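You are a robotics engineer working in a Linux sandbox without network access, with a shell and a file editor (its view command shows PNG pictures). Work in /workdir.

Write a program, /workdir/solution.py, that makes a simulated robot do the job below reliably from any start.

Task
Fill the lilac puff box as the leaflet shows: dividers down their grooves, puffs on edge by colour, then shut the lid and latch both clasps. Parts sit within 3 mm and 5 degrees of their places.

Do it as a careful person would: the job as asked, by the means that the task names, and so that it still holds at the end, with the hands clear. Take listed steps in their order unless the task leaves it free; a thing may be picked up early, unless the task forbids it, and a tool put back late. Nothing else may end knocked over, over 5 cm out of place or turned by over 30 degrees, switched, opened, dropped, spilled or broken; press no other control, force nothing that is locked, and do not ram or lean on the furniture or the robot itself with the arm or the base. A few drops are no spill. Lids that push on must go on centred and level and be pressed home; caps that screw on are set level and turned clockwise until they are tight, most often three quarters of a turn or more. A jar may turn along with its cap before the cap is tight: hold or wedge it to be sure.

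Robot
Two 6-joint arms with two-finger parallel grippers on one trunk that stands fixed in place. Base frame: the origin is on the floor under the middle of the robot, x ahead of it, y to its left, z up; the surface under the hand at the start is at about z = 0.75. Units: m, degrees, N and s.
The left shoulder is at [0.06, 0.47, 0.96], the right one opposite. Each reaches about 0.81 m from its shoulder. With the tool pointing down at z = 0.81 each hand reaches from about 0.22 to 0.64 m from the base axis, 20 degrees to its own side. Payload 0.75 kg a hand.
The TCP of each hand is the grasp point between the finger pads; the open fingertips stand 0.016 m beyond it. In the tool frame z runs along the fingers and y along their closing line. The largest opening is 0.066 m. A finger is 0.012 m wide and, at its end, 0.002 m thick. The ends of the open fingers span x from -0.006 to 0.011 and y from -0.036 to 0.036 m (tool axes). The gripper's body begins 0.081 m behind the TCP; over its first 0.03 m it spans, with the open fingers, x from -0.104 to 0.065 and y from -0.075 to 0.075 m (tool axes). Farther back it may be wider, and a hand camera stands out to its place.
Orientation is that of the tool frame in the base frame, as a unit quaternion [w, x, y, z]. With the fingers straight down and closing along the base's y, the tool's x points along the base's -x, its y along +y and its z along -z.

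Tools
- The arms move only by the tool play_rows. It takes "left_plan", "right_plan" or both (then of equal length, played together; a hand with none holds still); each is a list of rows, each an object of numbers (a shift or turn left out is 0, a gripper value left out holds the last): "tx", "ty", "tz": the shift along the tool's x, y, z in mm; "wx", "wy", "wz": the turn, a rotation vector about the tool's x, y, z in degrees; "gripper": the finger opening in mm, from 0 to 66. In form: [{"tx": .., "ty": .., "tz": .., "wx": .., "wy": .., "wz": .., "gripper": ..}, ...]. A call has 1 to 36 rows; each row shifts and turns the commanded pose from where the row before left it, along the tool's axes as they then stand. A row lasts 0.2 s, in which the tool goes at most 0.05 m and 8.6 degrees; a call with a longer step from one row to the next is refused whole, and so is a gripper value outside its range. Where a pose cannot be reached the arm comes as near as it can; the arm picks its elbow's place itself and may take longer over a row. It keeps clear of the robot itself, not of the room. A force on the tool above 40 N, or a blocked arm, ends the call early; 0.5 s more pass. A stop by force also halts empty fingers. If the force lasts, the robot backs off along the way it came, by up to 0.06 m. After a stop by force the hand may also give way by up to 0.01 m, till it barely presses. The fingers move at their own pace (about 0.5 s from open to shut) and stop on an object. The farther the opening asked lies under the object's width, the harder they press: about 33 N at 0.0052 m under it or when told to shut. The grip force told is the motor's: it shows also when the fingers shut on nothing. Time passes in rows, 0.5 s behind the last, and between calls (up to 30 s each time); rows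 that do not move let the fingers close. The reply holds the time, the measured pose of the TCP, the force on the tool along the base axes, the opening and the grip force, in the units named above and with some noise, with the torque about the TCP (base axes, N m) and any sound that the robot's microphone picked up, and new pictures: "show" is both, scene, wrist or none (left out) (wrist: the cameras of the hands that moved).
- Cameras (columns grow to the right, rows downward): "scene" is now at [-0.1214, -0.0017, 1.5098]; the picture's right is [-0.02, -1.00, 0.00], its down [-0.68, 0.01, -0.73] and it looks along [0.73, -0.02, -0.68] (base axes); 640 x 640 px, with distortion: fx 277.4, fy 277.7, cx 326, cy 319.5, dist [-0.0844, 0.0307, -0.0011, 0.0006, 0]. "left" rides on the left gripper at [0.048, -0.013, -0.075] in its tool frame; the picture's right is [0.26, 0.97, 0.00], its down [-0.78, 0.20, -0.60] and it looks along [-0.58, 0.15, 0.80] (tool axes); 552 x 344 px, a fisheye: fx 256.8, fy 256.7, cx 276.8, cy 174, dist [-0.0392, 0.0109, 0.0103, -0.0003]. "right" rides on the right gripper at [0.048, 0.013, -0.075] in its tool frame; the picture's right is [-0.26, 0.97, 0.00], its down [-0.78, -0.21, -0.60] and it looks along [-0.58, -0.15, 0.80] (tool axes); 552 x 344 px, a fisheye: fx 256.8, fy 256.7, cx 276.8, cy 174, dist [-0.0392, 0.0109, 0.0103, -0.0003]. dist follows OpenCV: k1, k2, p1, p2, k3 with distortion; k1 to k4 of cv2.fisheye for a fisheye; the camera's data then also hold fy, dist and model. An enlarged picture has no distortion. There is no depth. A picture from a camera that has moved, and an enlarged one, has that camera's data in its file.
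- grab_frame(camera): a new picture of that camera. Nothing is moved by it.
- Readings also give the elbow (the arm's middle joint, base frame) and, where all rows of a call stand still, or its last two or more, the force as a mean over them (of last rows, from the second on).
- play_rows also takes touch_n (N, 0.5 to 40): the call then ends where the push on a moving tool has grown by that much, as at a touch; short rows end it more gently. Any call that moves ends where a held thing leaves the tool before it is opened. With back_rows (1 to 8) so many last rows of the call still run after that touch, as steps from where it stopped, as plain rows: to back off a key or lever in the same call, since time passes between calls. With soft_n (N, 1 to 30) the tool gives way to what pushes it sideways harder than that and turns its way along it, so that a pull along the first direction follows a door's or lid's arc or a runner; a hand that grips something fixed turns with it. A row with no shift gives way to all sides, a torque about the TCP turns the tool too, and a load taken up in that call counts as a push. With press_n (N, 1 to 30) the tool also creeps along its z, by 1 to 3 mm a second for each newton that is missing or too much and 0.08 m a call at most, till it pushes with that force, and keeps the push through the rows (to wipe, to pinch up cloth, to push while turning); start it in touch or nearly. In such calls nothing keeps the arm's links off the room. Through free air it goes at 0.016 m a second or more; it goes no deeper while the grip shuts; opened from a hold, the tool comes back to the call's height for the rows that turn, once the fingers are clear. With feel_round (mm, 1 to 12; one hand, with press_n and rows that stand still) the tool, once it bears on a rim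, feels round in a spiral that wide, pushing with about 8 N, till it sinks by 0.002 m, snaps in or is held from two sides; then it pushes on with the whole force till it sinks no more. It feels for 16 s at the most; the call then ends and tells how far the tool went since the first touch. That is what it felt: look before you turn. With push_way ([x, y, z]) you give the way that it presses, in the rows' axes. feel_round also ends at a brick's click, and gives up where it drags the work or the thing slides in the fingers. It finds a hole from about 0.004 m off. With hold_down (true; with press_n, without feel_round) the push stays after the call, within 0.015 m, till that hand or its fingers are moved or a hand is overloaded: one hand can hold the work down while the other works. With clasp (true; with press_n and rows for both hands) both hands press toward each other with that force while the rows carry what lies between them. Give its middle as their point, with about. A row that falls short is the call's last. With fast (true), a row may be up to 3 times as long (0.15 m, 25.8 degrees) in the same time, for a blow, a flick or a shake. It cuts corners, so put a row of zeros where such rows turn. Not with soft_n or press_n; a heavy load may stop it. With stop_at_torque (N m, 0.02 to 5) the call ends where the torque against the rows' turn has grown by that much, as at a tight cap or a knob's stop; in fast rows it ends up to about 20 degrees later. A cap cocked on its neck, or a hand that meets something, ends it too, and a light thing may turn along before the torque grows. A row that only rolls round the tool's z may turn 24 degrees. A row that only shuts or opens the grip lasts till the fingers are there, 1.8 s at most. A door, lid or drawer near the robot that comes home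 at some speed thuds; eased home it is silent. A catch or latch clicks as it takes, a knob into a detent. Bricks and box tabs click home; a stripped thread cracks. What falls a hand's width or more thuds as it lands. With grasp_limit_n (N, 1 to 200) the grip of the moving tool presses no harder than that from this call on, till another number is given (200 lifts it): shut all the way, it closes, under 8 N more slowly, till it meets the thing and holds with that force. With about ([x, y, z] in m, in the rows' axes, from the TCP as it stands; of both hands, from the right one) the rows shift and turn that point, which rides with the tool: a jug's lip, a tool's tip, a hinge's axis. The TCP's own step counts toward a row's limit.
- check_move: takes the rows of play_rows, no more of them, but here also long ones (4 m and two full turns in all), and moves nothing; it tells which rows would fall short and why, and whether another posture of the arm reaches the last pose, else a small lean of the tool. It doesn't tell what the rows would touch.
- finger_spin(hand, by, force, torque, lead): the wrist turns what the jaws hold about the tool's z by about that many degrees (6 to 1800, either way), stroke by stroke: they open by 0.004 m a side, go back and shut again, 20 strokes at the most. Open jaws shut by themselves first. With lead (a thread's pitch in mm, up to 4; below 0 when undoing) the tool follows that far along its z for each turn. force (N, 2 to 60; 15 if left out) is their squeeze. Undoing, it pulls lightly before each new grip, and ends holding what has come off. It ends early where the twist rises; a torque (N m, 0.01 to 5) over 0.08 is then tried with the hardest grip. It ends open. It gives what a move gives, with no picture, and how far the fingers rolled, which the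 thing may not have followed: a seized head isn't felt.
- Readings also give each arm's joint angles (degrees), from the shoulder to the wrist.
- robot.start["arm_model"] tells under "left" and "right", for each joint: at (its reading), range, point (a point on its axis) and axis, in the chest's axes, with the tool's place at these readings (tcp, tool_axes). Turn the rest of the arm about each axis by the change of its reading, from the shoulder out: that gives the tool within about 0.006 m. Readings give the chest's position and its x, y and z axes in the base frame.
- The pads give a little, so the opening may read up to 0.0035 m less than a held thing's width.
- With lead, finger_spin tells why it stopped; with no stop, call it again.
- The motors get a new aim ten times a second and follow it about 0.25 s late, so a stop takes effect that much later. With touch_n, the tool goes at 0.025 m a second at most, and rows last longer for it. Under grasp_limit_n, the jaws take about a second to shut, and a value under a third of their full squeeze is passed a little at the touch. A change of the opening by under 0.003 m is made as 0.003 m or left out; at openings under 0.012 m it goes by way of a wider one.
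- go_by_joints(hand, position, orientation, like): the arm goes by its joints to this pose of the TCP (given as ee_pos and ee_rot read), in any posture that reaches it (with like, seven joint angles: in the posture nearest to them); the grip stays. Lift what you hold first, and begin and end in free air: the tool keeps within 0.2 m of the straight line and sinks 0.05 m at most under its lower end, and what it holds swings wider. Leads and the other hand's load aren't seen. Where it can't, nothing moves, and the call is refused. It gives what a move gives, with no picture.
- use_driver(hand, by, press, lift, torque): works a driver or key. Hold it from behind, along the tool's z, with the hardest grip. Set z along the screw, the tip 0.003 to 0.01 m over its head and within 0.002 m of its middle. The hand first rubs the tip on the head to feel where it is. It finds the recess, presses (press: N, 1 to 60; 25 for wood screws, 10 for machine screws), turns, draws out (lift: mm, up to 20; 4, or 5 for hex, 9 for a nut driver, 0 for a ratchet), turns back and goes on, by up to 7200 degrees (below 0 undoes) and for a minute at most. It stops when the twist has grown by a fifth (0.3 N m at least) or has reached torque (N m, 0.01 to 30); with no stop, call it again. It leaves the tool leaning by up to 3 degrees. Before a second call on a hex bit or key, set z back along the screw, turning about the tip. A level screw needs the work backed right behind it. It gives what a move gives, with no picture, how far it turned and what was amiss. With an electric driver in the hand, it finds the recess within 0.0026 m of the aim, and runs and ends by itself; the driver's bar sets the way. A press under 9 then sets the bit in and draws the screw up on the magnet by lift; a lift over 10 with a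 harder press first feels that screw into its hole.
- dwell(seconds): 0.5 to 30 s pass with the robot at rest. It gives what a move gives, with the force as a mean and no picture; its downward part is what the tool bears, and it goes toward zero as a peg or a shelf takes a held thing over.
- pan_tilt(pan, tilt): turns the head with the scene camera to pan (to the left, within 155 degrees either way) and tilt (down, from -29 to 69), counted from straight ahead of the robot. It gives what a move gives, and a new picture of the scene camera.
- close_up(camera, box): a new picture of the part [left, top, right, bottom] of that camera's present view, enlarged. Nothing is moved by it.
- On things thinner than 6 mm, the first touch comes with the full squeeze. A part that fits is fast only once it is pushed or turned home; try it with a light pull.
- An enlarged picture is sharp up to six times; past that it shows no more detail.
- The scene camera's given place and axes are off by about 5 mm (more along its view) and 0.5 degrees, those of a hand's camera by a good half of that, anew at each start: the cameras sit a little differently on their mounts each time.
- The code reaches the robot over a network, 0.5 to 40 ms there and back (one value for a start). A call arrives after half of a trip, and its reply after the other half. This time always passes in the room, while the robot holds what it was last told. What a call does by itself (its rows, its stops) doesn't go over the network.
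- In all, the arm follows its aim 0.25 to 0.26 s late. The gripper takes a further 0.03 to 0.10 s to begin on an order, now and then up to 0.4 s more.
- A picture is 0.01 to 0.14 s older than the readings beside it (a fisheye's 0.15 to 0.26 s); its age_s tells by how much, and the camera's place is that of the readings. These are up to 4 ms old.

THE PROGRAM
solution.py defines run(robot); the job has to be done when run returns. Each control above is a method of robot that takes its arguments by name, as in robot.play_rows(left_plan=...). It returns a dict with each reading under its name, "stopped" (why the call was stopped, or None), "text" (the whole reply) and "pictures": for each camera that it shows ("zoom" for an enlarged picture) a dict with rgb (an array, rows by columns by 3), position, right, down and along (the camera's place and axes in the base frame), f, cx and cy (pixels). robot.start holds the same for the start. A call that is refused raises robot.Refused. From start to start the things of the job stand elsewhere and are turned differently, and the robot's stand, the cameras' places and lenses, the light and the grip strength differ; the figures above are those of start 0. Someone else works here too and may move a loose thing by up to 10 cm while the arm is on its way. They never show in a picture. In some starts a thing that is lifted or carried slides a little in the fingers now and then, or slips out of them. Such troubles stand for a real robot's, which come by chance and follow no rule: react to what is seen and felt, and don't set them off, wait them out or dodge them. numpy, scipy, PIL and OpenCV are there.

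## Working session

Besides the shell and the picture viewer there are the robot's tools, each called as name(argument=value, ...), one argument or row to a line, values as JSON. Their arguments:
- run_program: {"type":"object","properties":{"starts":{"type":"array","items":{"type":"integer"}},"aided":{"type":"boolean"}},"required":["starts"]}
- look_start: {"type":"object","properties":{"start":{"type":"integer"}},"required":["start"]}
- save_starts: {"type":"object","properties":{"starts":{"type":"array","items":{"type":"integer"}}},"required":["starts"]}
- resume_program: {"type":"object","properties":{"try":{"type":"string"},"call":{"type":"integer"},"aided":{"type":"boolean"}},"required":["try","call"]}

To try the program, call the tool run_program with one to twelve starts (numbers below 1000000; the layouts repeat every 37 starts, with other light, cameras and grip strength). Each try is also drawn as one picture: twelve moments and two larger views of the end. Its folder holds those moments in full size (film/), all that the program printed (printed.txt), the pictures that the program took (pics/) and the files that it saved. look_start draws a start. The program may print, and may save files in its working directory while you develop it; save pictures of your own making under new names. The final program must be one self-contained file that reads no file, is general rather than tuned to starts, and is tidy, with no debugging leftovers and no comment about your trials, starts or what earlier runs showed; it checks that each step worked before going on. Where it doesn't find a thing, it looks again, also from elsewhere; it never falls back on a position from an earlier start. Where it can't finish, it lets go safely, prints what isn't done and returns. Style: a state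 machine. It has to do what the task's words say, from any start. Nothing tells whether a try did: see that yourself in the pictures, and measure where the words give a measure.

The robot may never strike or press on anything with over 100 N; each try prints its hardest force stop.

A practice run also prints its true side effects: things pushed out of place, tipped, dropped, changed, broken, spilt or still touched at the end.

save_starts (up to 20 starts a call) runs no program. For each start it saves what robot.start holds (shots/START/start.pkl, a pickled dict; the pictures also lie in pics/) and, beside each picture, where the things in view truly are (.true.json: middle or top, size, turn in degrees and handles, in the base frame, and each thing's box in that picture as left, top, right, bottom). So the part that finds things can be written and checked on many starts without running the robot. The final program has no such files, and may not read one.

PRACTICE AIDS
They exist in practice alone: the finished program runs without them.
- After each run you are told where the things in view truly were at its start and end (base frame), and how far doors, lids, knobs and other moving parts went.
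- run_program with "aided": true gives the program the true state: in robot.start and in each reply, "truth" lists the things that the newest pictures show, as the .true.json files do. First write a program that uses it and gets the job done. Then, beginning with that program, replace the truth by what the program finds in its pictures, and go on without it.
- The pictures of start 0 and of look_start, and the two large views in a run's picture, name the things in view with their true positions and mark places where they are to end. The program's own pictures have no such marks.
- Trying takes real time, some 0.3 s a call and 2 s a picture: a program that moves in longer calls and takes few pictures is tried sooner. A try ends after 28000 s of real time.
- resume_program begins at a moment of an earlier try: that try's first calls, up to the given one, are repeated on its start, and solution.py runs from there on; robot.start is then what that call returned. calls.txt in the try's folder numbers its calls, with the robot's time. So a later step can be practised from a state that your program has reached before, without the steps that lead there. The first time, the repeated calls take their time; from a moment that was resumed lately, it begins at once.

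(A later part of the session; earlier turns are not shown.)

```bash
cd /workdir && sed -n 1,330p src/job.py
```

```text
# ---------------------------------------------------------------- the job

CRUISE = 0.125
TILTS = range(0, 45, 4)
DIVIDER_GRIP = 0.009
PUFF_GRIP = 0.018
TRAY_RIBBON = -95.0
MEETING_TILTS = (78, -25)
LOOSE = np.r_[0.003, 0.003, 0.002, np.radians([2, 0.01, 3]), 0.05]
SEATED = np.r_[0.004, 0.002, 0.0004, np.radians([2, 0.01, 2]), 0.05]
OFFERED = np.r_[0.014, 0.012, 0.008, np.radians([1.5, 0.01, 4])]
SEEN_NEARER = 0.0008
PUFF_TOLERANCE = 0.002


class Stuck(Exception):
    """A step has failed too often to go on."""


def raised(T, height):
    """A frame moved straight up or down to a height over the table."""
    return shift(z=TABLE + height - T[2, 3]) @ T


def pinch(P, tilt):
    """The tool pose that holds a puff at P by the top of its faces."""
    return hand_at(P @ shift(z=PUFF_GRIP), tilt)


def effort(arm, tilt, *frames, liked=5):
    """How awkward it is for an arm to work at and above frames with its wrist tilted toward the robot."""
    poses = [hand_at(raised(T, height), tilt) for T in frames for height in (0.04, CRUISE)]
    return ((tilt - liked) / 8) ** 2 + 1000 * arm.strain(*poses)


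def easiest(arms, *frames):
    """The arm and the tilt that serve some frames best."""
    return min(product(arms, TILTS), key=lambda way: effort(*way, *frames))


def straddle(B, k, arm, lean, x, z):
    """The tool pose with one open finger over the lid of a box at B and the other before a clasp."""
    side = SIDE[arm.name]
    return hand_at(B @ shift(x, CLASPS[k] + 0.004 * side, z) @ turn('y', -21) @ shift(-0.033) @ turn('z', -90 * side), lean)


def latching(arms, B, k):
    """The least effort of latching a clasp of a box at B, with its arm and lean."""
    ways = [(lean / 10 + 1000 * arm.strain(straddle(B, k, arm, lean, -0.008, 0.14), straddle(B, k, arm, lean, -0.006, 0.07)),
             arm, lean) for arm in (arms if k == 0 else arms[::-1]) for lean in (10, 20, 30, 40)]
    return min(ways, key=lambda way: way[0])


def off_flat(ribbon):
    """The turn about its axis by which a puff misses standing on a flat of its rim."""
    return ribbon % FACET - FACET / 2


class Job:
    """The states are methods, each of which returns the next one."""

    def __init__(self, robot):
        self.robot = robot
        self.arms = self.left, self.right = Arm(robot, 'left'), Arm(robot, 'right')
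        self.box, self.rack, self.tray = Box(), Rack(), Tray()
        self.arm, self.goal = self.left, None
        self.strays = []
        self.attempts = Counter()

    def run(self):
        state = self.begin
        while state:
            try:
                state = state()
            except Stuck as stuck:
                print('Giving up:', stuck)
                state = self.finish
            except (Trouble, self.robot.Refused) as trouble:
                state = self.note(trouble)

    def note(self, trouble):
        print('Trouble:', trouble)
        if isinstance(trouble, Dropped):
            self.strays.append(trouble)
        self.attempts['trouble'] += 1
        if self.attempts['trouble'] > 14:
            return self.finish
        return self.choose if isinstance(trouble, Dropped) else self.survey

    def spend(self, step, limit):
        """Counts an attempt at a step."""
        self.attempts[step] += 1
        if self.attempts[step] > limit:
            raise Stuck('%s has failed %d times' % (step, limit))
        return self.attempts[step]

    # ------------------------------------------------------------ getting about and looking

    def other(self, arm):
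        return self.left if arm is self.right else self.right

    def park(self, arm, far=False):
        rest = shift(0.25, 0.55 * SIDE[arm.name], 1.02) if far else shift(0.3, 0.4 * SIDE[arm.name], 1.0)
        if arm.tool[1, 3] * SIDE[arm.name] < abs(rest[1, 3]) - 0.03 or arm.tool[2, 3] < 0.95:
            arm.rise(CRUISE)
            arm.travel(rest @ DOWN)

    def use(self, arm):
        """Makes an arm the working one and takes the other out of its way."""
        self.arm = arm
        self.park(self.other(arm))
        return arm

    def look(self, thing, half=0.95, needed=True):
        """Updates where a thing and the held part are; returns the picture."""
        view = self.arm.picture(half)
        if not self.arm.locate(thing, view) and needed:
            raise Trouble('the %s is not where it was' % thing.name)
        if self.arm.part:
            self.arm.inspect(view)
        return view

    def approach(self, thing, goal):
        """Brings the hand over a thing, to the tool pose goal(), and looks."""
        arm = self.arm
        arm.rise(CRUISE)
        arm.head_for(thing)
        if thing.name in arm.offsets:
            arm.travel(goal())
            with suppress(Trouble):
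                return self.look(thing)
        self.overlook(thing)
        arm.travel(goal())
        return self.look(thing)

    def overlook(self, thing):
        """Finds a thing afresh from high above it."""
        arm, above = self.arm, thing.pose @ shift(z=0.22)
        inward = unit((shoulder(arm.name) - above[:3, 3]) * [1, 1, 0])
        poses = [hand_at(pose(p=d * inward) @ above, tilt) for d in np.arange(0, 0.2, 0.01) for tilt in (10, 0)]
        arm.rise(CRUISE)
        arm.travel(min(poses, key=lambda T: arm.strain(T)))
        view = arm.picture(1.0, -0.3)
        if not arm.locate(thing, view, wide=True):
            raise Trouble('the %s does not show from above' % thing.name)
        if thing is self.tray and not thing.colours:
            thing.sort_colours(view, arm.tool @ arm.mount)

    # ------------------------------------------------------------ states: beginning, choosing and ending

    def begin(self):
        for arm in self.arms:
            if not arm.calibrate(arm.lens):
                arm.calibrate(View(self.robot.grab_frame(camera=arm.name)['pictures'][arm.name]))
        return self.survey

    def survey(self):
        """Finds the things on the table with the head camera; after a trouble, from another angle each time."""
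        for arm in self.arms:
            self.park(arm, far=True)
        pan, tilt = [(0, 52), (8, 47), (-8, 56)][self.attempts['trouble'] % 3]
        scene = View(self.robot.pan_tilt(pan=pan, tilt=tilt)['pictures']['scene'])
        uv = np.clip(scene.project(corners_of((0.2, 0.75), (-0.55, 0.62), (0.78,))), 0, scene.w - 1)
        reply = self.robot.close_up(camera='scene', box=[int(k) for k in (*uv.min(0), *uv.max(0))])
        self.scene, things = View(reply['pictures']['zoom']), [self.tray, self.box, self.rack]
        for n, thing in enumerate(things):
            found = find_on_table(self.scene, thing, things[:n])
            if found is not None and (thing.pose is None or np.linalg.norm((found - thing.pose)[:2, 3]) > 0.02):
                thing.pose = thing.home = found
                for arm in self.arms:
                    arm.offsets.pop(thing.name, None)
            if thing.pose is None:
                raise Trouble('the %s does not show in the head camera' % thing.name)
        return self.choose

    def choose(self):
        """Picks the next step of the leaflet."""
        box = self.box
        for arm in self.arms:
            if arm.part:
                self.arm = arm
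                return self.seat_divider if isinstance(arm.part, Divider) else self.carry_puff
        if self.strays:
            return self.find_stray
        if len(box.dividers) < len(GROOVES):
            return self.fetch_divider
        if not box.puffs and not self.attempts['room']:
            return self.make_room
        if any(T is None for T in box.puffs.values()):
            return self.check_puffs
        if self.misplaced():
            return self.lift_misplaced
        if len(box.puffs) < len(PLACES):
            return self.fetch_puff
        if box.lid:
            return self.shut_lid
        return self.latch if len(box.latched) < len(CLASPS) else self.finish

    def finish(self):
        """Puts back what a hand still holds, takes the hands clear and tells what is left."""
        for arm in self.arms:
            with suppress(Trouble, self.robot.Refused):
                if arm.part:
                    self.put_back(self.use(arm))
            with suppress(Trouble, self.robot.Refused):
                self.park(arm)
        box = self.box
        seated = [T for T in box.puffs.values() if T is not None and np.linalg.norm(T[:2, 3]) < 0.003]
        left = {'dividers to set in': len(GROOVES) - len(box.dividers), 'puffs to set in place': len(PLACES) - len(seated),
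                'lid to shut': int(box.lid > 0), 'clasps to latch': len(CLASPS) - len(box.latched)}
        undone = ', '.join('%d %s' % (count, what) for what, count in left.items() if count)
        print('Not done: ' + undone if undone else 'Done: the box is filled, shut and latched.')

    def put_back(self, arm):
        """Lays the held part down on the arm's own stand."""
        stand = self.rack if arm is self.left else self.tray
        slot = max(set(range(len(stand.slots))) - stand.full, default=0)
        goal = stand.pose @ shift(*stand.slots[slot]) @ inv(arm.held)
        arm.rise(CRUISE)
        arm.head_for(stand)
        arm.travel(shift(z=0.08) @ goal)
        arm.glide(shift(z=0.015) @ goal)
        arm.release(arm.width + 0.012)

    # ------------------------------------------------------------ states: dividers

    def groove(self, k):
        return self.box.pose @ shift(0, GROOVES[k], SEAT_HEIGHT)

    def divider_grip(self, arm, source, k):
        """The least effort of moving a divider into a groove, with its tilt and how far off the middle it grips."""
        return min((effort(arm, tilt, source @ shift(-back), self.groove(k) @ shift(-back), liked=12) + 250 * back, tilt, back)
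                   for tilt in TILTS for back in (0, 0.015))

    def fetch_divider(self):
        """Fills the grooves from the right; one that the left arm can't reach well is served by way of a nearer one."""
        box, rack = self.box, self.rack
        k = max(set(range(len(GROOVES))) - box.dividers)
        if box.name not in self.left.offsets:
            self.use(self.left)
            self.overlook(box)
        slot = max(rack.full)

        def cost(j):
            onward = 1 + self.divider_grip(self.right, self.groove(j), k)[0] if j < k else 0
            return onward + (j not in box.dividers) * (1 + self.divider_grip(self.left, rack.pose @ shift(*rack.slots[slot]), j)[0])

        j = min(range(k, -1, -1), key=cost)
        if j in box.dividers:
            self.use(self.right)
            self.pull_divider(box, shift(0, GROOVES[j], SEAT_HEIGHT), k)
            box.dividers.discard(j)
        else:
            self.use(self.left)
            self.pull_divider(rack, shift(*rack.slots[slot]), j)
            rack.full.discard(slot)
        return self.seat_divider

    def pull_divider(self, thing, slot, k):
        arm, self.goal = self.arm, k
        tilt, back = self.divider_grip(arm, thing.pose @ slot, k)[1:]

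        def above(height):
            return hand_at(thing.pose @ slot @ shift(-back, 0, DIVIDER_GRIP + height), tilt)

        arm.grip(0.016)
        self.approach(thing, lambda: above(0.08))
        arm.glide(above(0.032), step=0.02)
        self.look(thing)
        arm.settle(above(0.032), 0.002)
        arm.glide(above(0.0))
        arm.settle(above(0.0), 0.0012)
        if not arm.take(Divider(), thing.pose @ slot):
            arm.grip(0.016)
            raise Trouble('the fingers shut on no divider in the %s' % thing.name)

    def seat_divider(self):
        """The near corner dips in first and draws the box along, so that the far one clears the far rim."""
        arm, box, k = self.use(self.arm), self.box, self.goal
        self.spend('setting in divider %d' % k, 8)

        def corner_at(x, z, dip=0):
            corner = box.pose @ shift(x, GROOVES[k], z) @ turn('y', -dip)
            return corner @ shift(Divider.half[0], 0, Divider.half[2]) @ inv(arm.held)

        self.approach(box, lambda: corner_at(-0.042, 0.082, 7))
        arm.glide(corner_at(-0.0425, 0.063, 7))
        self.look(box, 0.7)
        arm.settle(corner_at(-0.0425, 0.063, 7), 0.0009)
        arm.glide(corner_at(-0.0448, 0.056, 7), corner_at(-0.048, 0.0505, 7), step=0.003)
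        arm.settle(corner_at(-0.0482, 0.0505, 7), 0.0018, 2)
        log('    drawn', fmt(inv(corner_at(-0.0482, 0.0505, 7) @ arm.held) @ arm.tool @ arm.held))
        arm.glide(corner_at(-0.0485, 0.045, 2.5), step=0.003)
        self.look(box, 0.7, needed=False)
        ends = apply(inv(self.groove(k)) @ arm.tool @ arm.held, corners_of((-0.045, 0.045), (0,), (-Divider.half[2],)))
        log('    ends', ends.ravel() * 1000)
        if np.abs(ends[:, 1]).max() < 0.0033 and ends[:, 2].max() < 0.054 - SEAT_HEIGHT:
            arm.glide(corner_at(-0.0465, 0.035), corner_at(-0.0452, 0.008), step=0.008)
            log('    depth', fmt(inv(self.groove(k)) @ arm.tool @ arm.held))
            if (inv(self.groove(k)) @ arm.tool @ arm.held)[2, 3] < 0.014:
                arm.release(0.012)
                return self.check_divider
        arm.rise(CRUISE)
        return self.seat_divider

    def check_divider(self):
        arm, box, k = self.arm, self.box, self.goal
        box.dividers.add(k)
        arm.rise(0.085)
        arm.glide(pose(p=0.06 * SIDE[arm.name] * box.pose[:3, 1]) @ arm.tool, step=0.02)
        offset = box.divider_offset(self.look(box), arm.tool @ arm.mount, k)
        log('    seated', k, offset)
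        if offset is None or offset > 0.0034:
            box.dividers.discard(k)
            raise Dropped(Divider(), self.groove(k))
        return self.choose

    def make_room(self):
        """Slides the box a little by its middle divider, if its clasps lie too near the robot for a hand to get at."""
        box, k = self.box, len(GROOVES) // 2
        self.attempts['room'] += 1

        def cost(B):
            latches = [latching(self.arms, shift(-0.005) @ B, j)[0] for j in range(len(CLASPS))]
            return max(latches) + 6 * (B is not box.pose) + 50 * np.linalg.norm((B - box.pose)[:3, 3])

        goal = min([box.pose] + [shift(d) @ box.home for d in (0.02, 0.03, 0.04)], key=cost)
        if goal is box.pose:
            return self.choose
```

```bash
cd /workdir && sed -n 330,640p src/job.py; cat src/log.py
```

```text
            return self.choose
        log('ROOM', fmt(inv(box.pose) @ goal), cost(box.pose), cost(goal))
        arm = self.use(easiest(self.arms, self.groove(k), goal)[0])
        self.pull_divider(box, shift(0, GROOVES[k], SEAT_HEIGHT), k)
        arm.glide(shift(z=0.002) @ goal @ inv(box.pose) @ arm.tool, step=0.004)
        moved = arm.tool @ arm.held @ shift(0, -GROOVES[k])
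        box.pose = flat_pose(*moved[:2, 3], TABLE, yaw_of(moved))
        arm.release(0.012)
        return self.check_divider

    # ------------------------------------------------------------ states: puffs

    def place(self, k):
        """Where a puff shows to the hands' cameras when it stands in its place."""
        return self.box.pose @ shift(-SEEN_NEARER, PLACES[k][1], SEAT_HEIGHT)

    def placer(self, k):
        """The arm that sets a puff in; the right one spares the hand-over."""
        costs = {arm: min(effort(arm, tilt, self.place(k)) for tilt in TILTS) for arm in self.arms}
        return self.right if costs[self.right] < costs[self.left] + 3.6 else self.left

    def fetch_puff(self):
        """Takes a puff so turned in the fingers that it will come down on a flat of its rim."""
        arm, tray = self.use(self.right), self.tray
        arm.grip(0.028)
        if not tray.colours:
            self.overlook(tray)
        free = set(range(len(PLACES))) - set(self.box.puffs)
        k = min(free)
        if k ^ 1 in free and self.placer(k ^ 1) is self.left:
            k ^= 1
        slot = min(j for j in tray.full if tray.colours[j] == PLACES[k][0])
        puff, placer = Puff(PLACES[k][0]), self.placer(k)
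        direct = placer is arm
        lag = -off_flat(TRAY_RIBBON - (0 if direct else MEETING_TILTS[0] - MEETING_TILTS[1] - 3.5))

        def place():
            return tray.pose @ shift(*tray.slots[slot])

        ways = [(later + lag + n * FACET, later) for later in range(0, 45, 2) for n in (-2, -1, 0, 1)]
        tilt, later = min((way for way in ways if -10 < way[0] < 45),
                          key=lambda way: effort(arm, way[0], place()) + 2 * effort(placer, way[1], self.place(k)))
        turned = turn('y', later * direct - tilt)

        def above(P, height):
            return shift(z=height) @ pinch(P @ turned, later * direct)

        self.approach(tray, lambda: above(place(), 0.07))
        arm.glide(above(place(), 0.025), step=0.02)
        view = self.look(tray)
        seen = arm.spot(puff, [place()], view, SEATED)
        if seen is None:
            raise Trouble('no %s shows in its slot' % puff.name)
        P = pose(place()[:3, :3], seen[:3, 3])
        arm.glide(above(P, 0.0))
        arm.settle(above(P, 0.0), 0.0015)
        if not arm.take(puff, P @ turned):
            arm.grip(0.028)
            raise Trouble('the fingers shut on no puff in the tray')
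        tray.full.discard(slot)
        self.goal, puff.placer, puff.tilt = k, placer.name, later
        puff.drift = (0.0001 if direct else 0.0006, -0.0004 * SIDE[placer.name])
        return self.carry_puff

    def carry_puff(self):
        return self.seat_puff if self.arm.part.placer == self.arm.name else self.hand_over

    def hand_over(self):
        giver, taker, puff = self.arm, self.other(self.arm), self.arm.part
        side = SIDE[taker.name]
        meeting = flat_pose(0.3, 0.06 * side, 0.98, 35 * side)
        giver.rise(CRUISE)
        giver.inspect(giver.picture())
        taker.rise(CRUISE)
        taker.grip(0.03)
        taker.travel(shift(0.3, 0.25 * side, 1.04) @ DOWN)
        giver.travel(pinch(meeting @ turn('y', -MEETING_TILTS[0]), 0))
        P = pose(meeting[:3, :3], (giver.tool @ giver.held)[:3, 3]) @ turn('y', puff.tilt - MEETING_TILTS[1])

        def short(distance):
            return pinch(P, puff.tilt) @ shift(z=-distance)

        taker.travel(short(0.1), short(0.05))
        for distance, wide in ((0.015, OFFERED), (0.0, None)):
            seen = taker.spot(puff, [P], taker.picture(), LOOSE, wide)
            if seen is None:
                taker.travel(short(0.1))
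                giver.wait(0.5)
                giver.check_hold()
                raise Trouble('the offered puff does not show')
            P = seen
            taker.glide(short(distance))
        taker.settle(short(0.0), 0.0015)
        if not taker.take(puff, P):
            taker.grip(0.03)
            taker.travel(short(0.1))
            giver.wait(0.5)
            giver.check_hold()
            raise Trouble('the fingers shut on no puff in the hand-over')
        self.arm = taker
        giver.release(0.03)
        giver.travel(giver.tool @ shift(z=-0.05), shift(0.3, -0.4 * side, 1.0) @ DOWN)
        taker.inspect(taker.picture())
        return self.carry_puff

    def seat_puff(self):
        arm, puff = self.use(self.arm), self.arm.part

        def above(height):
            return self.place(self.goal) @ shift(z=height) @ inv(arm.held)

        view = self.approach(self.box, lambda: above(0.075))
        ribbon = puff.ribbon(view, inv(arm.mount) @ arm.held)
        log('    ribbon', ribbon)
        if ribbon is not None:
            arm.held = arm.held @ turn('y', off_flat(ribbon))
            if arm.strain(above(0.06)) > 0.009:
                arm.held = arm.held @ turn('y', FACET)
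        arm.glide(above(0.06), step=0.02)
        arm.glide(above(0.03))
        return self.drop_puff

    def drop_puff(self):
        """Lets go with the fingertips level with the dividers' tops."""
        arm, k, drift = self.arm, self.goal, self.arm.part.drift

        def goal():
            tips = apply(inv(arm.held) @ TIP, [(-0.005, 0, 0), (0.005, 0, 0)])[:, 2].min()
            drop = np.clip(RIM_HEIGHT - 0.002 - SEAT_HEIGHT - tips, 0.003, 0.013)
            return self.place(k) @ shift(-drift[0], -drift[1], drop) @ inv(arm.held)

        self.look(self.box, needed=False)
        arm.glide(goal())
        for _ in range(4):
            arm.settle(goal(), 0.0008)
            arm.ease(STILL)
            self.look(self.box, needed=False)
            if arm.off_by(goal()) < 0.0011:
                break
        log('AT', arm.name, k, fmt(inv(self.place(k)) @ arm.tool @ arm.held))
        arm.release(0.017)
        self.box.puffs[k] = None
        arm.rise(0.09)
        arm.wait(1.5)
        self.measure_puffs(k, self.look(self.box))
        return self.choose

    def check_puffs(self):
        """Looks at a puff that may have moved."""
        k = min(k for k, T in self.box.puffs.items() if T is None)
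        arm, tilt = easiest(self.arms, self.place(k))
        self.use(arm).grip(0.03)
        self.measure_puffs(k, self.approach(self.box, lambda: hand_at(raised(self.place(k), 0.1), tilt)))
        return self.choose

    def measure_puffs(self, k, view):
        """Notes how the puffs of a compartment stand to their places; one that isn't there has strayed."""
        puffs = self.box.puffs
        for j in {k, k ^ 1} & set(puffs):
            puff = Puff(PLACES[j][0])
            seen = self.arm.spot(puff, [self.place(j) @ shift(x) for x in (0, -0.011, 0.011)], view, SEATED)
            if seen is None:
                del puffs[j]
                self.strays.append(Dropped(puff, self.place(j)))
            else:
                puffs[j] = inv(self.place(j)) @ seen
            log('SEEN', self.arm.name, j, seen is not None and fmt(puffs[j]))

    def misplaced(self):
        return [k for k, T in self.box.puffs.items() if self.attempts['puff', k] < 3
                and (np.linalg.norm(T[:2, 3]) > PUFF_TOLERANCE or T[1, 1] < np.cos(np.radians(3.8)))]

    def lift_misplaced(self):
        """Takes a puff again by its faces; it stands on a flat now, and so it will come down as it is held."""
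        box, k = self.box, self.misplaced()[0]
        self.attempts['puff', k] += 1
        arm, tilt = easiest([self.placer(k)], self.place(k))
        puff, P, side = Puff(PLACES[k][0]), box.puffs[k], (-1) ** k
        log('CORRECT', k, fmt(P))

        def above(height, room):
            """The grip, kept off the divider by some room."""
            return self.place(k) @ pinch(shift(P[0, 3], side * min(side * P[1, 3], -room), height), tilt)

        self.use(arm).grip(0.0175)
        if (arm.tool @ TIP)[2, 3] > TABLE + 0.1:
            self.approach(box, lambda: above(0.07, 0))
        arm.glide(above(0.014, 0.0003))
        self.look(box, needed=False)
        arm.settle(above(0.014, 0.0003), 0.0008)
        box.puffs.update({j: None for j in (k, k ^ 1) if j in box.puffs})
        arm.glide(above(0.009, 0.0003), above(0.001, 0.0015), step=0.003)
        arm.settle(above(0.001, 0.0015), 0.0015, 2)
        log('    down', fmt(inv(self.place(k)) @ arm.tool @ TIP @ DOWN))
        if (inv(self.place(k)) @ arm.tool @ TIP)[2, 3] > PUFF_GRIP + 0.004:
            return self.choose
        if not arm.take(puff, self.place(k) @ shift(P[0, 3])):
            arm.grip(0.0175)
            return self.choose
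        del box.puffs[k]
        self.goal, puff.placer, puff.drift = k, arm.name, (0, 0)
        arm.glide(shift(z=0.012) @ arm.tool)
        return self.drop_puff

    # ------------------------------------------------------------ states: parts that have strayed

    def find_stray(self):
        stray = self.strays.pop()
        log('Trouble: DROP', fmt(inv(self.box.pose) @ stray.place), 'base', fmt(stray.place))
        self.arm.grip(0.05)
        self.arm.rise(CRUISE)
        with suppress(Trouble):
            self.look(self.box)
        if isinstance(stray.part, Divider):
            self.box.dividers.add(self.goal)
        else:
            k = min((k for k in range(12) if PLACES[k][0] == stray.part.colour and k not in self.box.puffs), key=lambda k: abs(k - self.goal))
            self.box.puffs[k] = np.eye(4)
        return self.choose

    # ------------------------------------------------------------ states: lid and clasps

    def lid_sweep(self, arm, tilt, first, last):
        """Tool poses that go down beside the open lid's end, under it, and with it over its top."""
        side = SIDE[arm.name]
        angles = np.array([165, 150, 130, 110, 90, 75, 60, 45, 30])
        clear = np.interp(angles, (30, 60, 130), (0.01, 0.014, 0.018))
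        points = [(0.12, 0.165, 0.12), (0.12, 0.16, 0.06), (0.12, 0.155, 0.03), (0.12, 0.117, 0.03)]
        points += [apply(lid_pose(a), (-0.017, 0.117, 0.0692 + c)) for a, c in zip(angles, clear)]
        headings = np.interp([180] * 4 + list(angles), (60, 150), (last, first))
        return [hand_at(self.box.pose @ flat_pose(x, side * y, z, side * h), tilt) for (x, y, z), h in zip(points, headings)]

    def shut_lid(self):
        """Lifts the lid by its end with the shut fingers and carries it over its top."""
        box = self.box
        self.spend('shutting the lid', 4)

        def cost(way):
            arm, tilt, first, last = way
            unusual = (58 - tilt) / 2 + ((first + 62) / 12) ** 2 + ((last + 80) / 15) ** 2 + 3 * (arm is self.right)
            return unusual + 1000 * arm.strain(*self.lid_sweep(*way))

        way = min(product(self.arms, (58, 52), range(-94, -37, 8), (-70, -80, -92, -102)), key=cost)
        log('LID', way[0].name, way[1:], cost(way))
        arm, end = self.use(way[0]), shift(0.03, 0.09 * SIDE[way[0].name], CRUISE)
        arm.grip(0.0, grasp_limit_n=200)
        self.approach(box, lambda: hand_at(box.pose @ end, easiest([arm], box.pose @ end)[1]))
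        arm.travel(*self.lid_sweep(*way)[:2])
        self.look(box, needed=False)
        for T in self.lid_sweep(*way)[2:]:
            arm.glide(T)
        box.lid = 0
        arm.rise(0.16)
        return self.latch

    def latch(self):
        """One finger holds the lid down while the other squeezes the clasp home."""
        box = self.box
        k = min(set(range(len(CLASPS))) - box.latched)
        attempt = self.spend('latching clasp %d' % k, 5)
        arm, lean = latching(self.arms, box.pose, k)[1:]
        log('LATCH', k, arm.name, lean, latching(self.arms, box.pose, k)[0])

        def above(x, z):
            return straddle(box.pose, k, arm, lean, x, z)

        def front():
            arm.travel(above(-0.008, 0.14))
            view = arm.picture()
            if not arm.locate(box, view, wide=True):
                raise Trouble('the shut box does not show')
            return box.clasp_front(view, arm.tool @ arm.mount, CLASPS[k])

        self.use(arm).rise(0.13)
        arm.head_for(box)
        arm.grip(0.066, grasp_limit_n=200)
        out = front()
        log('    front', out)
        if out is None:
            box.lid = 180.0
            raise Trouble('no clasp shows at the front of the box')
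        arm.glide(above(-0.008, 0.1), step=0.02)
        self.look(box, needed=False)
        arm.glide(above(-0.007, 0.085))
        arm.glide(above(-0.006, 0.074))
        arm.clicks = 0
        with suppress(Trouble):
            arm.send([STILL] * 10, press_n=min(21 + 3 * attempt, 30), push_way=list(-arm.tool[2, :3]))
            for opening in (62, 59, 56, 53, 50):
                arm.send([{'gripper': float(opening)}])
                log('    ', opening, arm.width, arm.reply[arm.name + '_gripper_force'], arm.force)
                if arm.clicks:
                    break
        with suppress(Trouble):
            arm.send([{'gripper': 66.0}])
        arm.lose_track()
        arm.rise(0.095)
        out = front()
        log('    front', out)
        if out is not None and out < (0.067 if arm.clicks else 0.063):
            box.latched.add(k)
        return self.choose


def run(robot):
    Job(robot).run()

# ======== dev logging layer
import pickle,traceback
np.set_printoptions(precision=2,suppress=True,linewidth=200)
LOG=[];LAST={}
def fmt(T): v=to_vec(T);return '%s %s'%((v[:3]*1000).round(1),np.degrees(v[3:]).round(1))
_print=print
def print(*a):
    LAST['lines']=LAST.get('lines',0)+1
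    if LAST['lines']==20000: raise SystemError('too many lines')
    s=' '.join(map(str,a));open('out.txt','a').write(s+'\n')
    if s.startswith(('Trouble','Giving','Not done','Done','EXC','CORRECT','ROOM')): _print(s)
log=print
_fi=Fit.__init__
def _fit(self,*a,**k): _fi(self,*a,**k);LAST['fit']=self;LAST.get('fits',[]).append(self)
Fit.__init__=_fit
def _entry(a,v):
    if not hasattr(v,'no'):
        v.no=len(LOG);v.im=np.clip(v.rgb[:,:,::-1]*(190/v.white.max()),0,255).astype(np.uint8).copy()
        LOG.append(dict(arm=a.name,state=LAST.get('state'),jpg=cv2.imencode('.jpg',v.rgb,[1,97,cv2.IMWRITE_JPEG_SAMPLING_FACTOR,cv2.IMWRITE_JPEG_SAMPLING_FACTOR_444])[1],cast=v.cast,f=v.f,c=v.c,tool=a.tool,mount=a.mount,q=a.q,base=a.base,offset=a.offset,width=a.width,part=a.part and a.part.name,held0=a.held,poses={t.name:t.pose for t in LAST['things']},dividers=set(LAST['things'][0].dividers),lid=LAST['things'][0].lid))
    return LOG[v.no]
def _mark(v,col):
    f=LAST['fit']
    for p,k in zip(v.pixels(apply(f.T,f.found[:,:3])),f.met):
        if abs(p).max()<3000: cv2.circle(v.im,(int(p[0]*16),int(p[1]*16)),14,col if k else (0,0,255),-1,cv2.LINE_AA,4)
    cv2.imwrite('d%03d.jpg'%v.no,v.im)
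_loc=Arm.locate
def _locate(a,th,v,**k):
    e=_entry(a,v);ok=_loc(a,th,v,**k);f=LAST['fit'];e.update(T=f.T,thing=th.name,pose=th.pose,tool1=a.tool,ok=ok);_mark(v,(0,160,0))
    print('  %d'%v.no,a.name[0],th.name,'ok' if ok else 'NO',k or '','s %.2f n %d'%(f.share,f.count),'moved',(f.x[6:]*[1000,1000,57]).round(1),'tip',fmt(inv(th.pose)@a.tool@TIP@DOWN));return ok
Arm.locate=_locate
_ins=Arm.inspect
def _inspect(a,v):
    e=_entry(a,v);h=a.held;ok=_ins(a,v);f=LAST['fit'];e['held']=a.held;_mark(v,(255,100,0))
    print('  %d    held'%v.no,'ok' if ok else 'NO','s %.2f n %d'%(f.share,f.count),'by',fmt(inv(h)@a.held),'at',fmt(inv(LAST['things'][0].pose)@a.tool@a.held));return ok
Arm.inspect=_inspect
_sp=Arm.spot
def _spot(a,part,guesses,v,*r,**k):
    e=_entry(a,v);LAST['fits']=[];T=_sp(a,part,guesses,v,*r,**k);f=LAST['fit']=max(LAST.pop('fits'),key=lambda f:f.share*(f.count>=15));e.setdefault('spots',[]).append((part.name,guesses[0],T));_mark(v,(255,0,255))
    print('  %d    spot'%v.no,part.name,'s %.2f n %d'%(f.share,f.count),T is not None and fmt(inv(guesses[0])@T));return T
Arm.spot=_spot
def _snap(job):
    d={k:v for k,v in job.__dict__.items() if k not in('robot','arms','left','right','arm','scene','first_scene')}
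    d['armstate']={a.name:{k:v for k,v in a.__dict__.items() if k not in('robot','reply','lens')} for a in job.arms};d['armname']=getattr(job,'arm',job.left).name
    return d
def _plain(o):
    if isinstance(o,np.ndarray): return ('nd',o.round(6).tolist())
    if isinstance(o,(np.floating,np.integer,np.bool_)): return o.item()
    if isinstance(o,Counter): return ('counter',dict(o))
    if isinstance(o,dict): return {k:_plain(v) for k,v in o.items()}
    if isinstance(o,list): return [_plain(v) for v in o]
    if isinstance(o,(Box,Rack,Tray,Puff,Divider,Dropped)): return ('obj',type(o).__name__,{k:_plain(v) for k,v in o.__dict__.items() if k not in('rim','lid_rim','ribs')})
    return o
def _unplain(o):
    if isinstance(o,tuple) and o and o[0]=='nd': return np.array(o[1])
    if isinstance(o,tuple) and o and o[0]=='counter': return Counter(o[1])
    if isinstance(o,tuple) and o and o[0]=='obj':
        c=globals()[o[1]];x=c() if c in(Box,Rack,Tray) else c.__new__(c);x.__dict__.update(_unplain(o[2]));return x
    if isinstance(o,dict): return {k:_unplain(v) for k,v in o.items()}
    if isinstance(o,list): return [_unplain(v) for v in o]
    return o
class _Count:
    def __init__(s,r,n): s.r=r;s.n=n;s.Refused=r.Refused;s.start=r.start;s.clock=0
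    def __getattr__(s,k):
        f=getattr(s.r,k)
        def g(**kw):
            s.n+=1;r=f(**kw);s.clock=r.get('clock',s.clock)
            if r.get('truth'): LAST['truth']=r['truth']
            if r.get('heard'): print('  heard',r['heard'])
            if r.get('stopped'): print('  stopped',r['stopped'])
            return r
        return g
def _wrap(name):
    f=getattr(Job,name)
    def g(job):
        LAST['state']=name;r=job.robot;LAST['n']=LAST.get('n',0)+1
        if LAST['n']>700: raise SystemError('too many states')
        if name!='choose': print('STATE',name,'call',r.n,'t %.0f'%r.clock,'goal',job.goal)
        if name in('shut_lid','latch','finish'): trace(r,name)
        open('states.txt','a').write(repr((r.n,name,_plain(_snap(job))))+'\n')
        return f(job)
    setattr(Job,name,g)
for _n in 'make_room check_divider check_puffs begin survey choose finish fetch_divider seat_divider fetch_puff hand_over seat_puff drop_puff lift_misplaced shut_lid latch find_stray rescue set_up check_all'.split():
    if hasattr(Job,_n): _wrap(_n)
_fot=find_on_table
def find_on_table(v,t,o):
    T=_fot(v,t,o);cv2.imwrite('s%03d.jpg'%len(LOG),np.clip(v.rgb[:,:,::-1]*(190/v.white.max()),0,255).astype(np.uint8));print('  survey',t.name,T is not None and fmt(T));return T
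def _score(robot):
    t=robot.grab_frame(camera='scene')['truth'];t=t['things'] if isinstance(t,dict) else t
    d=np.array([x['centre'] for x in t if x['name']=='divider']);b=[x for x in t if 'box' in x['name']][0]
    B=flat_pose(*b['centre'][:2],0.781,b['yaw']+90)@shift(0.0021)
    if len(d)==5 and abs(apply(inv(B),d)[:,0]).max()<0.003:
        e=apply(inv(B),d);e=e[np.argsort(-e[:,1])];print('TRUE mean of dividers',e.mean(0)*1000);B=B@flat_pose(e[:,0].mean()/3,e[:,1].mean()/2,0,-np.degrees(np.polyfit(e[:,1],e[:,0],1)[0]))
    o=[]
    for x in t:
        p=apply(inv(B),x['centre'])
        if x['name']=='divider': k=np.argmin(abs(p[1]-np.array(GROOVES)));e=p-[0,GROOVES[k],0];n='D%d'%k
        elif 'cushion' in x['name']: k=min((i for i in range(12) if PLACES[i][0] in x['name']),key=lambda i:abs(p[1]-PLACES[i][1]));e=p-[0,PLACES[k][1],0];n='P%d'%k
        else: continue
        o.append((np.linalg.norm(e)*1000,n,e*1000,(x['yaw']-yaw_of(B)+45)%90-45,x['tilt']))
    for r in sorted(o,key=lambda r:(r[1][0],int(r[1][1:]))): print('TRUE',r[1],r[2].round(1),'%.0f'%r[3],r[4])
    print('Done score: n %d worst'%len(o),' '.join('%s %.1f'%(r[1],r[0]) for r in sorted(o,key=lambda r:-r[0])[:3]),'yaw %.0f'%max(abs(r[3]) for r in o))
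def trace(robot,tag=''):
    if 'truth' not in LAST and 'truth' not in robot.start: return
    t=robot.grab_frame(camera='scene')['truth'];t=t['things'] if isinstance(t,dict) else t
    d=np.array([x['centre'] for x in t if x['name']=='divider']);b=[x for x in t if 'box' in x['name']]
    if not b: return print('TRACE',tag,'box hidden')
    b=b[0];B=flat_pose(*b['centre'][:2],0.781,b['yaw']+90)@shift(0.0021)
    P=np.array([x['centre'] for x in t if 'cushion' in x['name']]);o=''
    e=apply(inv(B),d) if len(d) else []
    if len(e)>2 and abs(e[:,0]).max()<0.005:
        B=B@flat_pose(0,0,0,-np.degrees(np.polyfit(e[:,1],e[:,0],1)[0]));P=apply(inv(B),P);P=P[np.argsort(-P[:,1])]
        o='div %.1f puffs %s mean %.1f'%(1000*e[:,0].mean(),' '.join('%.0f'%x for x in 1000*P[:,0]),1000*P[:,0].mean())
    print('TRACE',tag,'box',(np.array(b['centre'])*1000).round(),'%.1f'%yaw_of(B),'tilt',b['tilt'],o)
def run(robot):
    R=globals().get('RESUME');robot=_Count(robot,R[0] if R else 0)
    if R: robot.start=dict(robot.dwell(seconds=0.5),pictures={n:robot.grab_frame(camera=n)['pictures'][n] for n in SIDE})
    job=Job(robot)
    if R:
        d=_unplain(R[2])
        for a in job.arms:
            q,w=a.q,a.width;a.__dict__.update(d['armstate'][a.name]);a.q,a.width=q,w
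            if a.cast is not None: a.cast=np.float32(a.cast)
        job.arm=getattr(job,d.pop('armname'));d.pop('armstate');job.__dict__.update(d);job.begin=getattr(job,R[1])
    LAST['things']=(job.box,job.rack,job.tray)
    try:
        if 'probe' in globals(): probe(job)
        else: job.run()
    except Exception: print('EXC',traceback.format_exc())
    finally:
        if 'truth' in robot.start or 'truth' in LAST: _score(robot)
        print('END t %.0f'%robot.clock,'box',job.box.pose is not None and fmt(job.box.pose));pickle.dump(LOG,open('log.pkl','wb'))
```

```bash
cd /workdir && for s in 35 18 0 13; do echo == $s; awk '/STATE shut_lid/{f=1} f' runs/030_start$s/out.txt | grep -v TRUE | cut -c1-190 | head -70; done; cat src/p4.py src/p3.py
```

```text
== 35
STATE shut_lid call 600 t 826 goal 11
LID left (58, -70, -80) 0.4444444444444444
  162 l box ok  s 0.77 n 93 moved [ 0.7 -5.8 -0.3] tip [ 26.9 100.6 122.1] [ 1.1 -4.1 -0.1]
  163 l box ok  s 0.57 n 73 moved [-0.3  1.  -0. ] tip [121.  159.6  61. ] [-35.2 -50.5 -63.1]
  heard thud
STATE latch call 619 t 864 goal 11
LATCH 0 left 10 1.0
  164 l box ok {'wide': True} s 0.75 n 128 moved [  4.5 -13.7  -3.8] tip [-49.9  88.  132.5] [  9.2 -24.3 -86.6]
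    front 0.0731842533653287
  165 l box ok  s 0.82 n 133 moved [-0.5  1.  -0.1] tip [-39.5  77.9  87.5] [  8.9 -24.  -90.4]
     62 0.0659 13.1 [-8.29 11.56 25.25]
     59 0.0655 20.8 [-8.56 10.68 23.21]
     56 0.0655 32.5 [-7.76  9.84 22.17]
     53 0.0652 31.8 [-6.64  8.42 21.64]
     50 0.0652 31.5 [-5.63  7.13 21.12]
  166 l box ok {'wide': True} s 0.72 n 116 moved [ 3.5 -5.2  0.1] tip [-42.1  82.1 141.6] [  8.  -25.6 -89.4]
    front 0.06563612851104728
STATE latch call 636 t 904 goal 11
LATCH 0 left 10 1.0
  167 l box ok {'wide': True} s 0.73 n 119 moved [-0.1  1.3 -0. ] tip [-38.2  77.2 133.5] [  8.6 -24.6 -90.5]
    front 0.06551385234917542
  168 l box ok  s 0.84 n 137 moved [ 2.3  0.1 -0.3] tip [-38.8  76.7  91.7] [  9.1 -25.3 -90.4]
     62 0.0659 13.3 [-8.69 10.45 27.17]
     59 0.0655 31.6 [-9.2  10.68 24.77]
     56 0.0655 30.9 [-7.69  9.16 23.75]
     53 0.0655 31.1 [-6.36  7.83 23.47]
     50 0.0652 30.9 [-5.5   6.6  23.25]
  169 l box ok {'wide': True} s 0.69 n 118 moved [ 4.4 -4.6  0. ] tip [-45.2  86.8 130.6] [  8.2 -24.1 -89.5]
    front 0.0657924566053462
STATE latch call 653 t 941 goal 11
LATCH 0 left 10 1.0
  170 l box ok {'wide': True} s 0.76 n 123 moved [-1.   0.3  0. ] tip [-38.2  78.  132.2] [  8.4 -24.3 -90.4]
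    front 0.06554220487735402
  171 l box ok  s 0.84 n 137 moved [ 1.9  0.7 -0.3] tip [-39.7  77.1  89.8] [  9.1 -24.7 -90.5]
     62 0.0659 14.1 [-13.19  16.51  31.22]
     59 0.0652 19.7 [-11.15  15.49  30.64]
     56 0.0648 32.6 [-10.33  13.39  28.63]
     53 0.0648 31.0 [-8.07  9.98 28.56]
     50 0.0648 31.2 [-6.73  8.29 27.91]
  172 l box ok {'wide': True} s 0.78 n 133 moved [  6.3 -14.1  -0.4] tip [-48.   96.8 125.6] [  8.2 -23.3 -88.9]
    front 0.06580522108462017
STATE latch call 670 t 979 goal 11
LATCH 0 left 10 1.0
  173 l box ok {'wide': True} s 0.78 n 134 moved [-1.8  6.8  0. ] tip [-38.8  74.3 129.3] [  8.6 -23.3 -90.4]
    front 0.06577737414106753
  174 l box ok  s 0.86 n 139 moved [ 1.8  0.8 -0.3] tip [-42.   76.7  88.4] [  9.1 -24.3 -90.7]
     62 0.0659 13.2 [-12.57  16.3   30.15]
     59 0.0655 20.3 [-12.38  15.65  28.87]
     56 0.0652 31.7 [-9.13 12.43 28.1 ]
     53 0.0648 31.9 [-7.99 10.91 27.66]
     50 0.0648 31.9 [-6.93  9.97 27.23]
  175 l box ok {'wide': True} s 0.77 n 133 moved [ 8.9 -7.7 -0.7] tip [-48.8  86.6 131.1] [  8.7 -24.1 -88.9]
    front 0.06590487095277284
STATE latch call 687 t 1016 goal 11
LATCH 0 left 10 1.0
  176 l box ok {'wide': True} s 0.74 n 121 moved [-1.7  0.4  0.3] tip [-38.1  79.2 128.1] [  8.1 -23.9 -89.9]
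    front 0.06556844325147865
  177 l box ok  s 0.82 n 133 moved [ 1.6  1.4 -0.4] tip [-38.5  78.2  90.2] [  9.2 -24.3 -90.4]
     62 0.0659 13.0 [-15.01  18.87  31.09]
     59 0.0652 20.2 [-11.16  13.5   30.45]
     56 0.0648 31.8 [-9.57 12.27 28.4 ]
     53 0.0648 31.4 [-9.27 12.49 28.01]
     50 0.0644 30.6 [-10.04  13.61  27.47]
  178 l box ok {'wide': True} s 0.77 n 131 moved [10.7 -9.5 -0.8] tip [-52.9  93.7 124.7] [  8.5 -23.2 -89.2]
    front 0.06589212076636584
STATE latch call 704 t 1053 goal 11
Giving up: latching clasp 0 has failed 5 times
STATE finish call 704 t 1053 goal 11
Not done: 2 clasps to latch
Done score: n 15 worst P0 4.9 P1 4.3 P2 3.9 yaw 1
== 18
STATE shut_lid call 637 t 850 goal 11
LID right (58, -62, -80) 3.0
  163 r box ok  s 0.81 n 108 moved [ 1.  -1.7 -0. ] tip [ 29.9 -90.4 123.7] [-0.7 -4.1  0.2]
  164 r box ok  s 0.81 n 65 moved [-2.2 -1.4 -0.7] tip [ 126.9 -155.3   67.8] [ 32.1 -52.8  56.8]
  heard thud
STATE latch call 655 t 881 goal 11
LATCH 0 right 20 2.0
  165 r box ok {'wide': True} s 0.71 n 60 moved [10.  14.4  3.7] tip [-46.4  64.7 131.3] [ -1.2 -32.3  87.7]
    front 0.0743000040148565
  166 r box ok  s 0.68 n 46 moved [-1.8 -0.1 -0.2] tip [-36.1  70.5  94. ] [ -0.7 -32.6  91.4]
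     62 0.0655 11.6 [ -5.59 -16.48  22.66]
     59 0.0653 19.0 [ -3.61 -11.98  20.41]
     56 0.0652 30.0 [-1.7  -6.01 19.14]
     53 0.065 28.9 [-1.42 -4.95 18.81]
     50 0.0648 28.6 [-1.13 -4.33 18.69]
  167 r box ok {'wide': True} s 0.72 n 61 moved [10.4  8.4  0.7] tip [-48.7  60.6 131.6] [ -1.2 -31.4  90.8]
    front 0.06612501086848195
STATE latch call 672 t 920 goal 11
LATCH 0 right 10 1.0
  168 r box ok {'wide': True} s 0.58 n 52 moved [-1.2 -9.5  1. ] tip [-40.7  80.8 130.4] [ -8.7 -23.4  89.4]
    front 0.0649743311656854
  169 r box ok  s 0.80 n 64 moved [ 3.   4.6 -0.4] tip [-41.4  65.   88.2] [ -9.3 -23.9  91.3]
     62 0.0652 8.9 [ -6.17 -16.45  24.37]
     59 0.0648 16.5 [ -4.56 -13.06  22.9 ]
     56 0.0641 28.7 [ -3.95 -11.57  22.52]
     53 0.0641 28.1 [-3.27 -9.84 22.02]
     50 0.0641 28.3 [-2.81 -8.18 21.67]
  170 r box ok {'wide': True} s 0.78 n 76 moved [ 8.5  8.2 -1.7] tip [-52.9  57.8 130.7] [ -7.8 -23.5  91.4]
    front 0.06597578862316643
STATE latch call 689 t 957 goal 11
LATCH 0 right 10 1.0
  171 r box ok {'wide': True} s 0.62 n 64 moved [1.2 0.3 0.2] tip [-39.5  70.3 134.1] [ -8.5 -24.   89.8]
    front 0.06554957633682432
  172 r box ok  s 0.76 n 68 moved [2.2 1.5 0. ] tip [-38.7  67.6  86.9] [ -9.3 -23.8  90.6]
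     62 0.0646 7.8 [ -4.04 -12.19  22.93]
     59 0.0641 14.8 [-2.47 -5.75 23.4 ]
     56 0.0637 28.8 [ -5.1  -12.98  21.16]
     53 0.0637 29.3 [ -4.29 -10.66  20.76]
     50 0.0637 29.0 [-3.55 -8.42 20.74]
  173 r box ok {'wide': True} s 0.67 n 66 moved [ 7.2 11.2 -1.6] tip [-51.6  56.7 124.1] [ -7.5 -22.4  91.4]
    front 0.0666744159807824
STATE latch call 706 t 994 goal 11
LATCH 0 right 10 1.0
  174 r box ok {'wide': True} s 0.65 n 70 moved [-3.1 -4.3  0. ] tip [-37.9  69.8 126.1] [ -8.  -23.4  89.8]
    front 0.06617317682032517
  175 r box ok  s 0.81 n 67 moved [3.4 0.9 0.1] tip [-41.7  72.4  86.8] [ -9.2 -24.4  90.4]
     62 0.0644 6.6 [ -2.6  -11.46  25.87]
  heard click
     59 0.0637 14.2 [ -2.76 -12.67  24.43]
  176 r box ok {'wide': True} s 0.63 n 62 moved [ 3.3  9.8 -0.8] tip [-51.7  59.8 122.4] [ -7.7 -22.5  91.2]
    front 0.0630548424857118
STATE latch call 721 t 1015 goal 11
LATCH 1 right 10 1.0
  177 r box ok {'wide': True} s 0.66 n 119 moved [-3.6 -0.3 -0.8] tip [-37.7 -79.4 131.1] [ -7.4 -23.7  90.3]
    front 0.07624019584104585
  178 r box ok  s 0.65 n 113 moved [3.7 0.5 0.1] tip [-41.2 -77.3  85. ] [ -8.6 -24.7  90.8]
  heard click
     62 0.0637 5.6 [ -6.28 -11.44  25.28]
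  179 r box ok {'wide': True} s 0.63 n 102 moved [3.6 4.8 0.3] tip [-45.7 -82.1 139.3] [ -8.4 -24.7  90.7]
    front 0.062242582977027255
STATE finish call 735 t 1033 goal 11
Done: the box is filled, shut and latched.
Done score: n 15 worst P9 3.3 P0 3.2 P8 2.4 yaw 1
END t 1037 box [336.1 108.3 750. ] [ 0.   0.  26.7]
== 0
STATE shut_lid call 527 t 747 goal 11
LID left (58, -62, -80) 0.0
  141 l box ok  s 0.72 n 86 moved [-0.7 -5.5 -0.3] tip [ 30.6  98.  123.3] [ 0.6 -4.6  0.3]
  142 l box ok  s 0.66 n 74 moved [-0.9  2.  -0. ] tip [122.8 157.   61.5] [-31.3 -52.5 -56.8]
  heard thud
STATE latch call 546 t 784 goal 11
LATCH 0 left 10 1.0
  143 l box ok {'wide': True} s 0.73 n 107 moved [  0.7 -14.8  -3.3] tip [-44.6  88.  134.5] [  8.4 -24.3 -86.5]
    front 0.07403789685597144
  144 l box ok  s 0.80 n 115 moved [ 1.1  1.3 -0.2] tip [-42.   80.2  85.5] [  9.1 -23.8 -90.8]
  heard click
     62 0.0637 4.8 [-6.67  7.27 25.87]
  145 l box ok {'wide': True} s 0.78 n 106 moved [-1.3 -1.7  0.5] tip [-37.   80.9 138.9] [  8.1 -25.2 -90.2]
    front 0.062012024343311295
STATE latch call 559 t 801 goal 11
LATCH 1 right 10 1.0
  146 r box ok {'wide': True} s 0.68 n 126 moved [ 0.5  3.8 -0.4] tip [-42.6 -84.8 129. ] [ -8.5 -22.9  90.4]
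    front 0.074695923675346
  147 r box ok  s 0.72 n 126 moved [ 1.1 -0.7  0.1] tip [-38.7 -79.   87.4] [ -8.7 -24.5  90.5]
     62 0.0646 8.9 [-6.67 -9.02 26.6 ]
     59 0.063 12.7 [ -7.46 -11.48  25.36]
     56 0.0582 7.1 [-5.7  -7.53 25.11]
     53 0.058 15.2 [-4.05 -4.75 25.  ]
     50 0.0564 20.2 [-5.73 -9.05 22.53]
  heard click
  148 r box ok {'wide': True} s 0.70 n 130 moved [ 1.9  6.2 -0.4] tip [-43.9 -88.1 127.8] [ -8.6 -23.8  91.3]
    front 0.06196900052882046
STATE finish call 577 t 840 goal 11
Done: the box is filled, shut and latched.
Done score: n 15 worst P8 2.1 P0 1.4 D0 1.2 yaw 1
END t 843 box [390.9  43.6 750. ] [ 0.   0.  -9.3]
== 13
STATE shut_lid call 507 t 716 goal 11
LID right (58, -70, -80) 3.4444444444444446
  135 r box ok  s 0.67 n 90 moved [ 0.5 -2.2 -0. ] tip [ 29.5 -90.3 124.4] [-0.6 -4.   0.1]
  136 r box ok  s 0.46 n 48 moved [-2.3 -1.  -0.6] tip [ 126.2 -158.8   62.9] [ 35.9 -50.5  63.7]
  heard thud
STATE latch call 525 t 748 goal 11
LATCH 0 right 20 2.0
  137 r box ok {'wide': True} s 0.75 n 63 moved [2.4 5.3 3.1] tip [-41.4  66.8 129.6] [ -1.4 -31.3  88.6]
    front 0.07521834729309274
  138 r box ok  s 0.77 n 57 moved [ 1.  -1.8  0.3] tip [-39.7  73.3  88.7] [ -1.3 -32.3  91.6]
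     62 0.0645 6.5 [-2.9  -8.94 22.38]
     59 0.0626 11.4 [-3.32 -9.73 21.58]
  heard click
  stopped stopped in row 1 (right hand): the force on the tool passed its limit at 40 N (the readings are from after the stop); the commanded pose is now the measured one
  139 r box ok {'wide': True} s 0.77 n 67 moved [ 6.1  5.9 -1.4] tip [-46.7  63.4 128.6] [ -0.3 -32.1  93. ]
    front 0.06166331434818412
STATE latch call 541 t 769 goal 11
LATCH 1 right 10 1.0
  140 r box ok {'wide': True} s 0.64 n 115 moved [ 4.3 16.5 -0.5] tip [-41.9 -91.9 134.9] [ -7.8 -25.6  90.5]
    front 0.07578111269849894
  141 r box ok  s 0.58 n 103 moved [1.4 0.4 0.2] tip [-39.  -78.8  86.7] [ -8.6 -24.7  90.3]
     62 0.0648 8.9 [ -6.53 -10.96  26.79]
     59 0.0598 2.9 [ -5.94 -10.36  26.67]
     56 0.0592 8.4 [ -5.94 -11.76  25.57]
     53 0.0589 16.2 [-3.85 -7.64 24.81]
  heard click
     50 0.0573 24.8 [-4.63 -8.64 23.55]
  142 r box ok {'wide': True} s 0.73 n 135 moved [5.  0.7 0.3] tip [-46.7 -85.1 132.8] [ -8.3 -23.5  89.6]
    front 0.06252654923088131
STATE finish call 558 t 798 goal 11
Done: the box is filled, shut and latched.
Done score: n 15 worst P5 220.8 P9 3.1 P1 2.4 yaw 16
END t 802 box [322.9  93.2 750. ] [ 0.   0.  11.9]

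def probe(job):
    out=[]
    for arm in job.arms:
        s=SIDE[arm.name];arm.travel(shift(0.42,0.3*s,0.98)@DOWN);arm.wait(0.5)
    for k in (0,1):
      for arm in job.arms:
        side=SIDE[arm.name]
        for al in (21,16):
          for lean in (-10,0,10,20,30,40):
            row0=[]
            for x in np.arange(0.26,0.335,0.01):
                B=flat_pose(x,0.0544,0.75,10)
                T=hand_at(B@shift(-0.006,CLASPS[k]+0.004*side,0.07)@turn('y',-al)@shift(-0.033)@turn('z',-90*side),lean)
                rows=[];T0=forward(arm.name,arm.command)
                for G in (shift(z=0.07)@T,T):
                    v=to_vec(inv(T0)@G);T0=G
                    rows.append(dict(zip(('tx','ty','tz','wx','wy','wz'),map(float,np.r_[1000*v[:3],np.degrees(v[3:])]))))
                t=job.robot.check_move(**{arm.name+'_plan':rows})['text']
                import re
                m=re.findall(r'short by ([\d.]+) m',t)
                row0.append('  .' if 'every row is in reach' in t else ('b' if 'body' in t else 'p')+'%2.0f'%(1000*float(m[-1])) if m else '  ?')
            print(k,arm.name[0],al,'%3d'%lean,' '.join(row0))

def probe(job):
    rng=np.random.default_rng(0);out=[]
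    for arm in job.arms:
        s=SIDE[arm.name];arm.travel(shift(0.42,0.4*s,0.95)@DOWN);arm.wait(0.5)
    for n in range(900):
        arm=job.arms[n%2];s=SIDE[arm.name]
        while True:
            T=hand_at(flat_pose(rng.uniform(0.17,0.45),s*rng.uniform(0.0,0.55),rng.uniform(0.78,0.9),rng.uniform(-30,30) if n%4<2 else -s*rng.uniform(30,120)),rng.uniform(-10,62))
            q=inverse(arm.name,T)
            if q is not None and (wrist_reach(arm.name,T)<0.3 or apply(T,HAND_OUTLINE)[:,0].min()<0.18): break
        v=to_vec(inv(forward(arm.name,arm.command))@T)
        row=dict(zip(('tx','ty','tz','wx','wy','wz'),map(float,np.r_[1000*v[:3],np.degrees(v[3:])])))
        r=job.robot.check_move(**{arm.name+'_plan':[row]})
        out.append((arm.name,T,q,r['text']))
    pickle.dump(out,open('probe.pkl','wb'))
```

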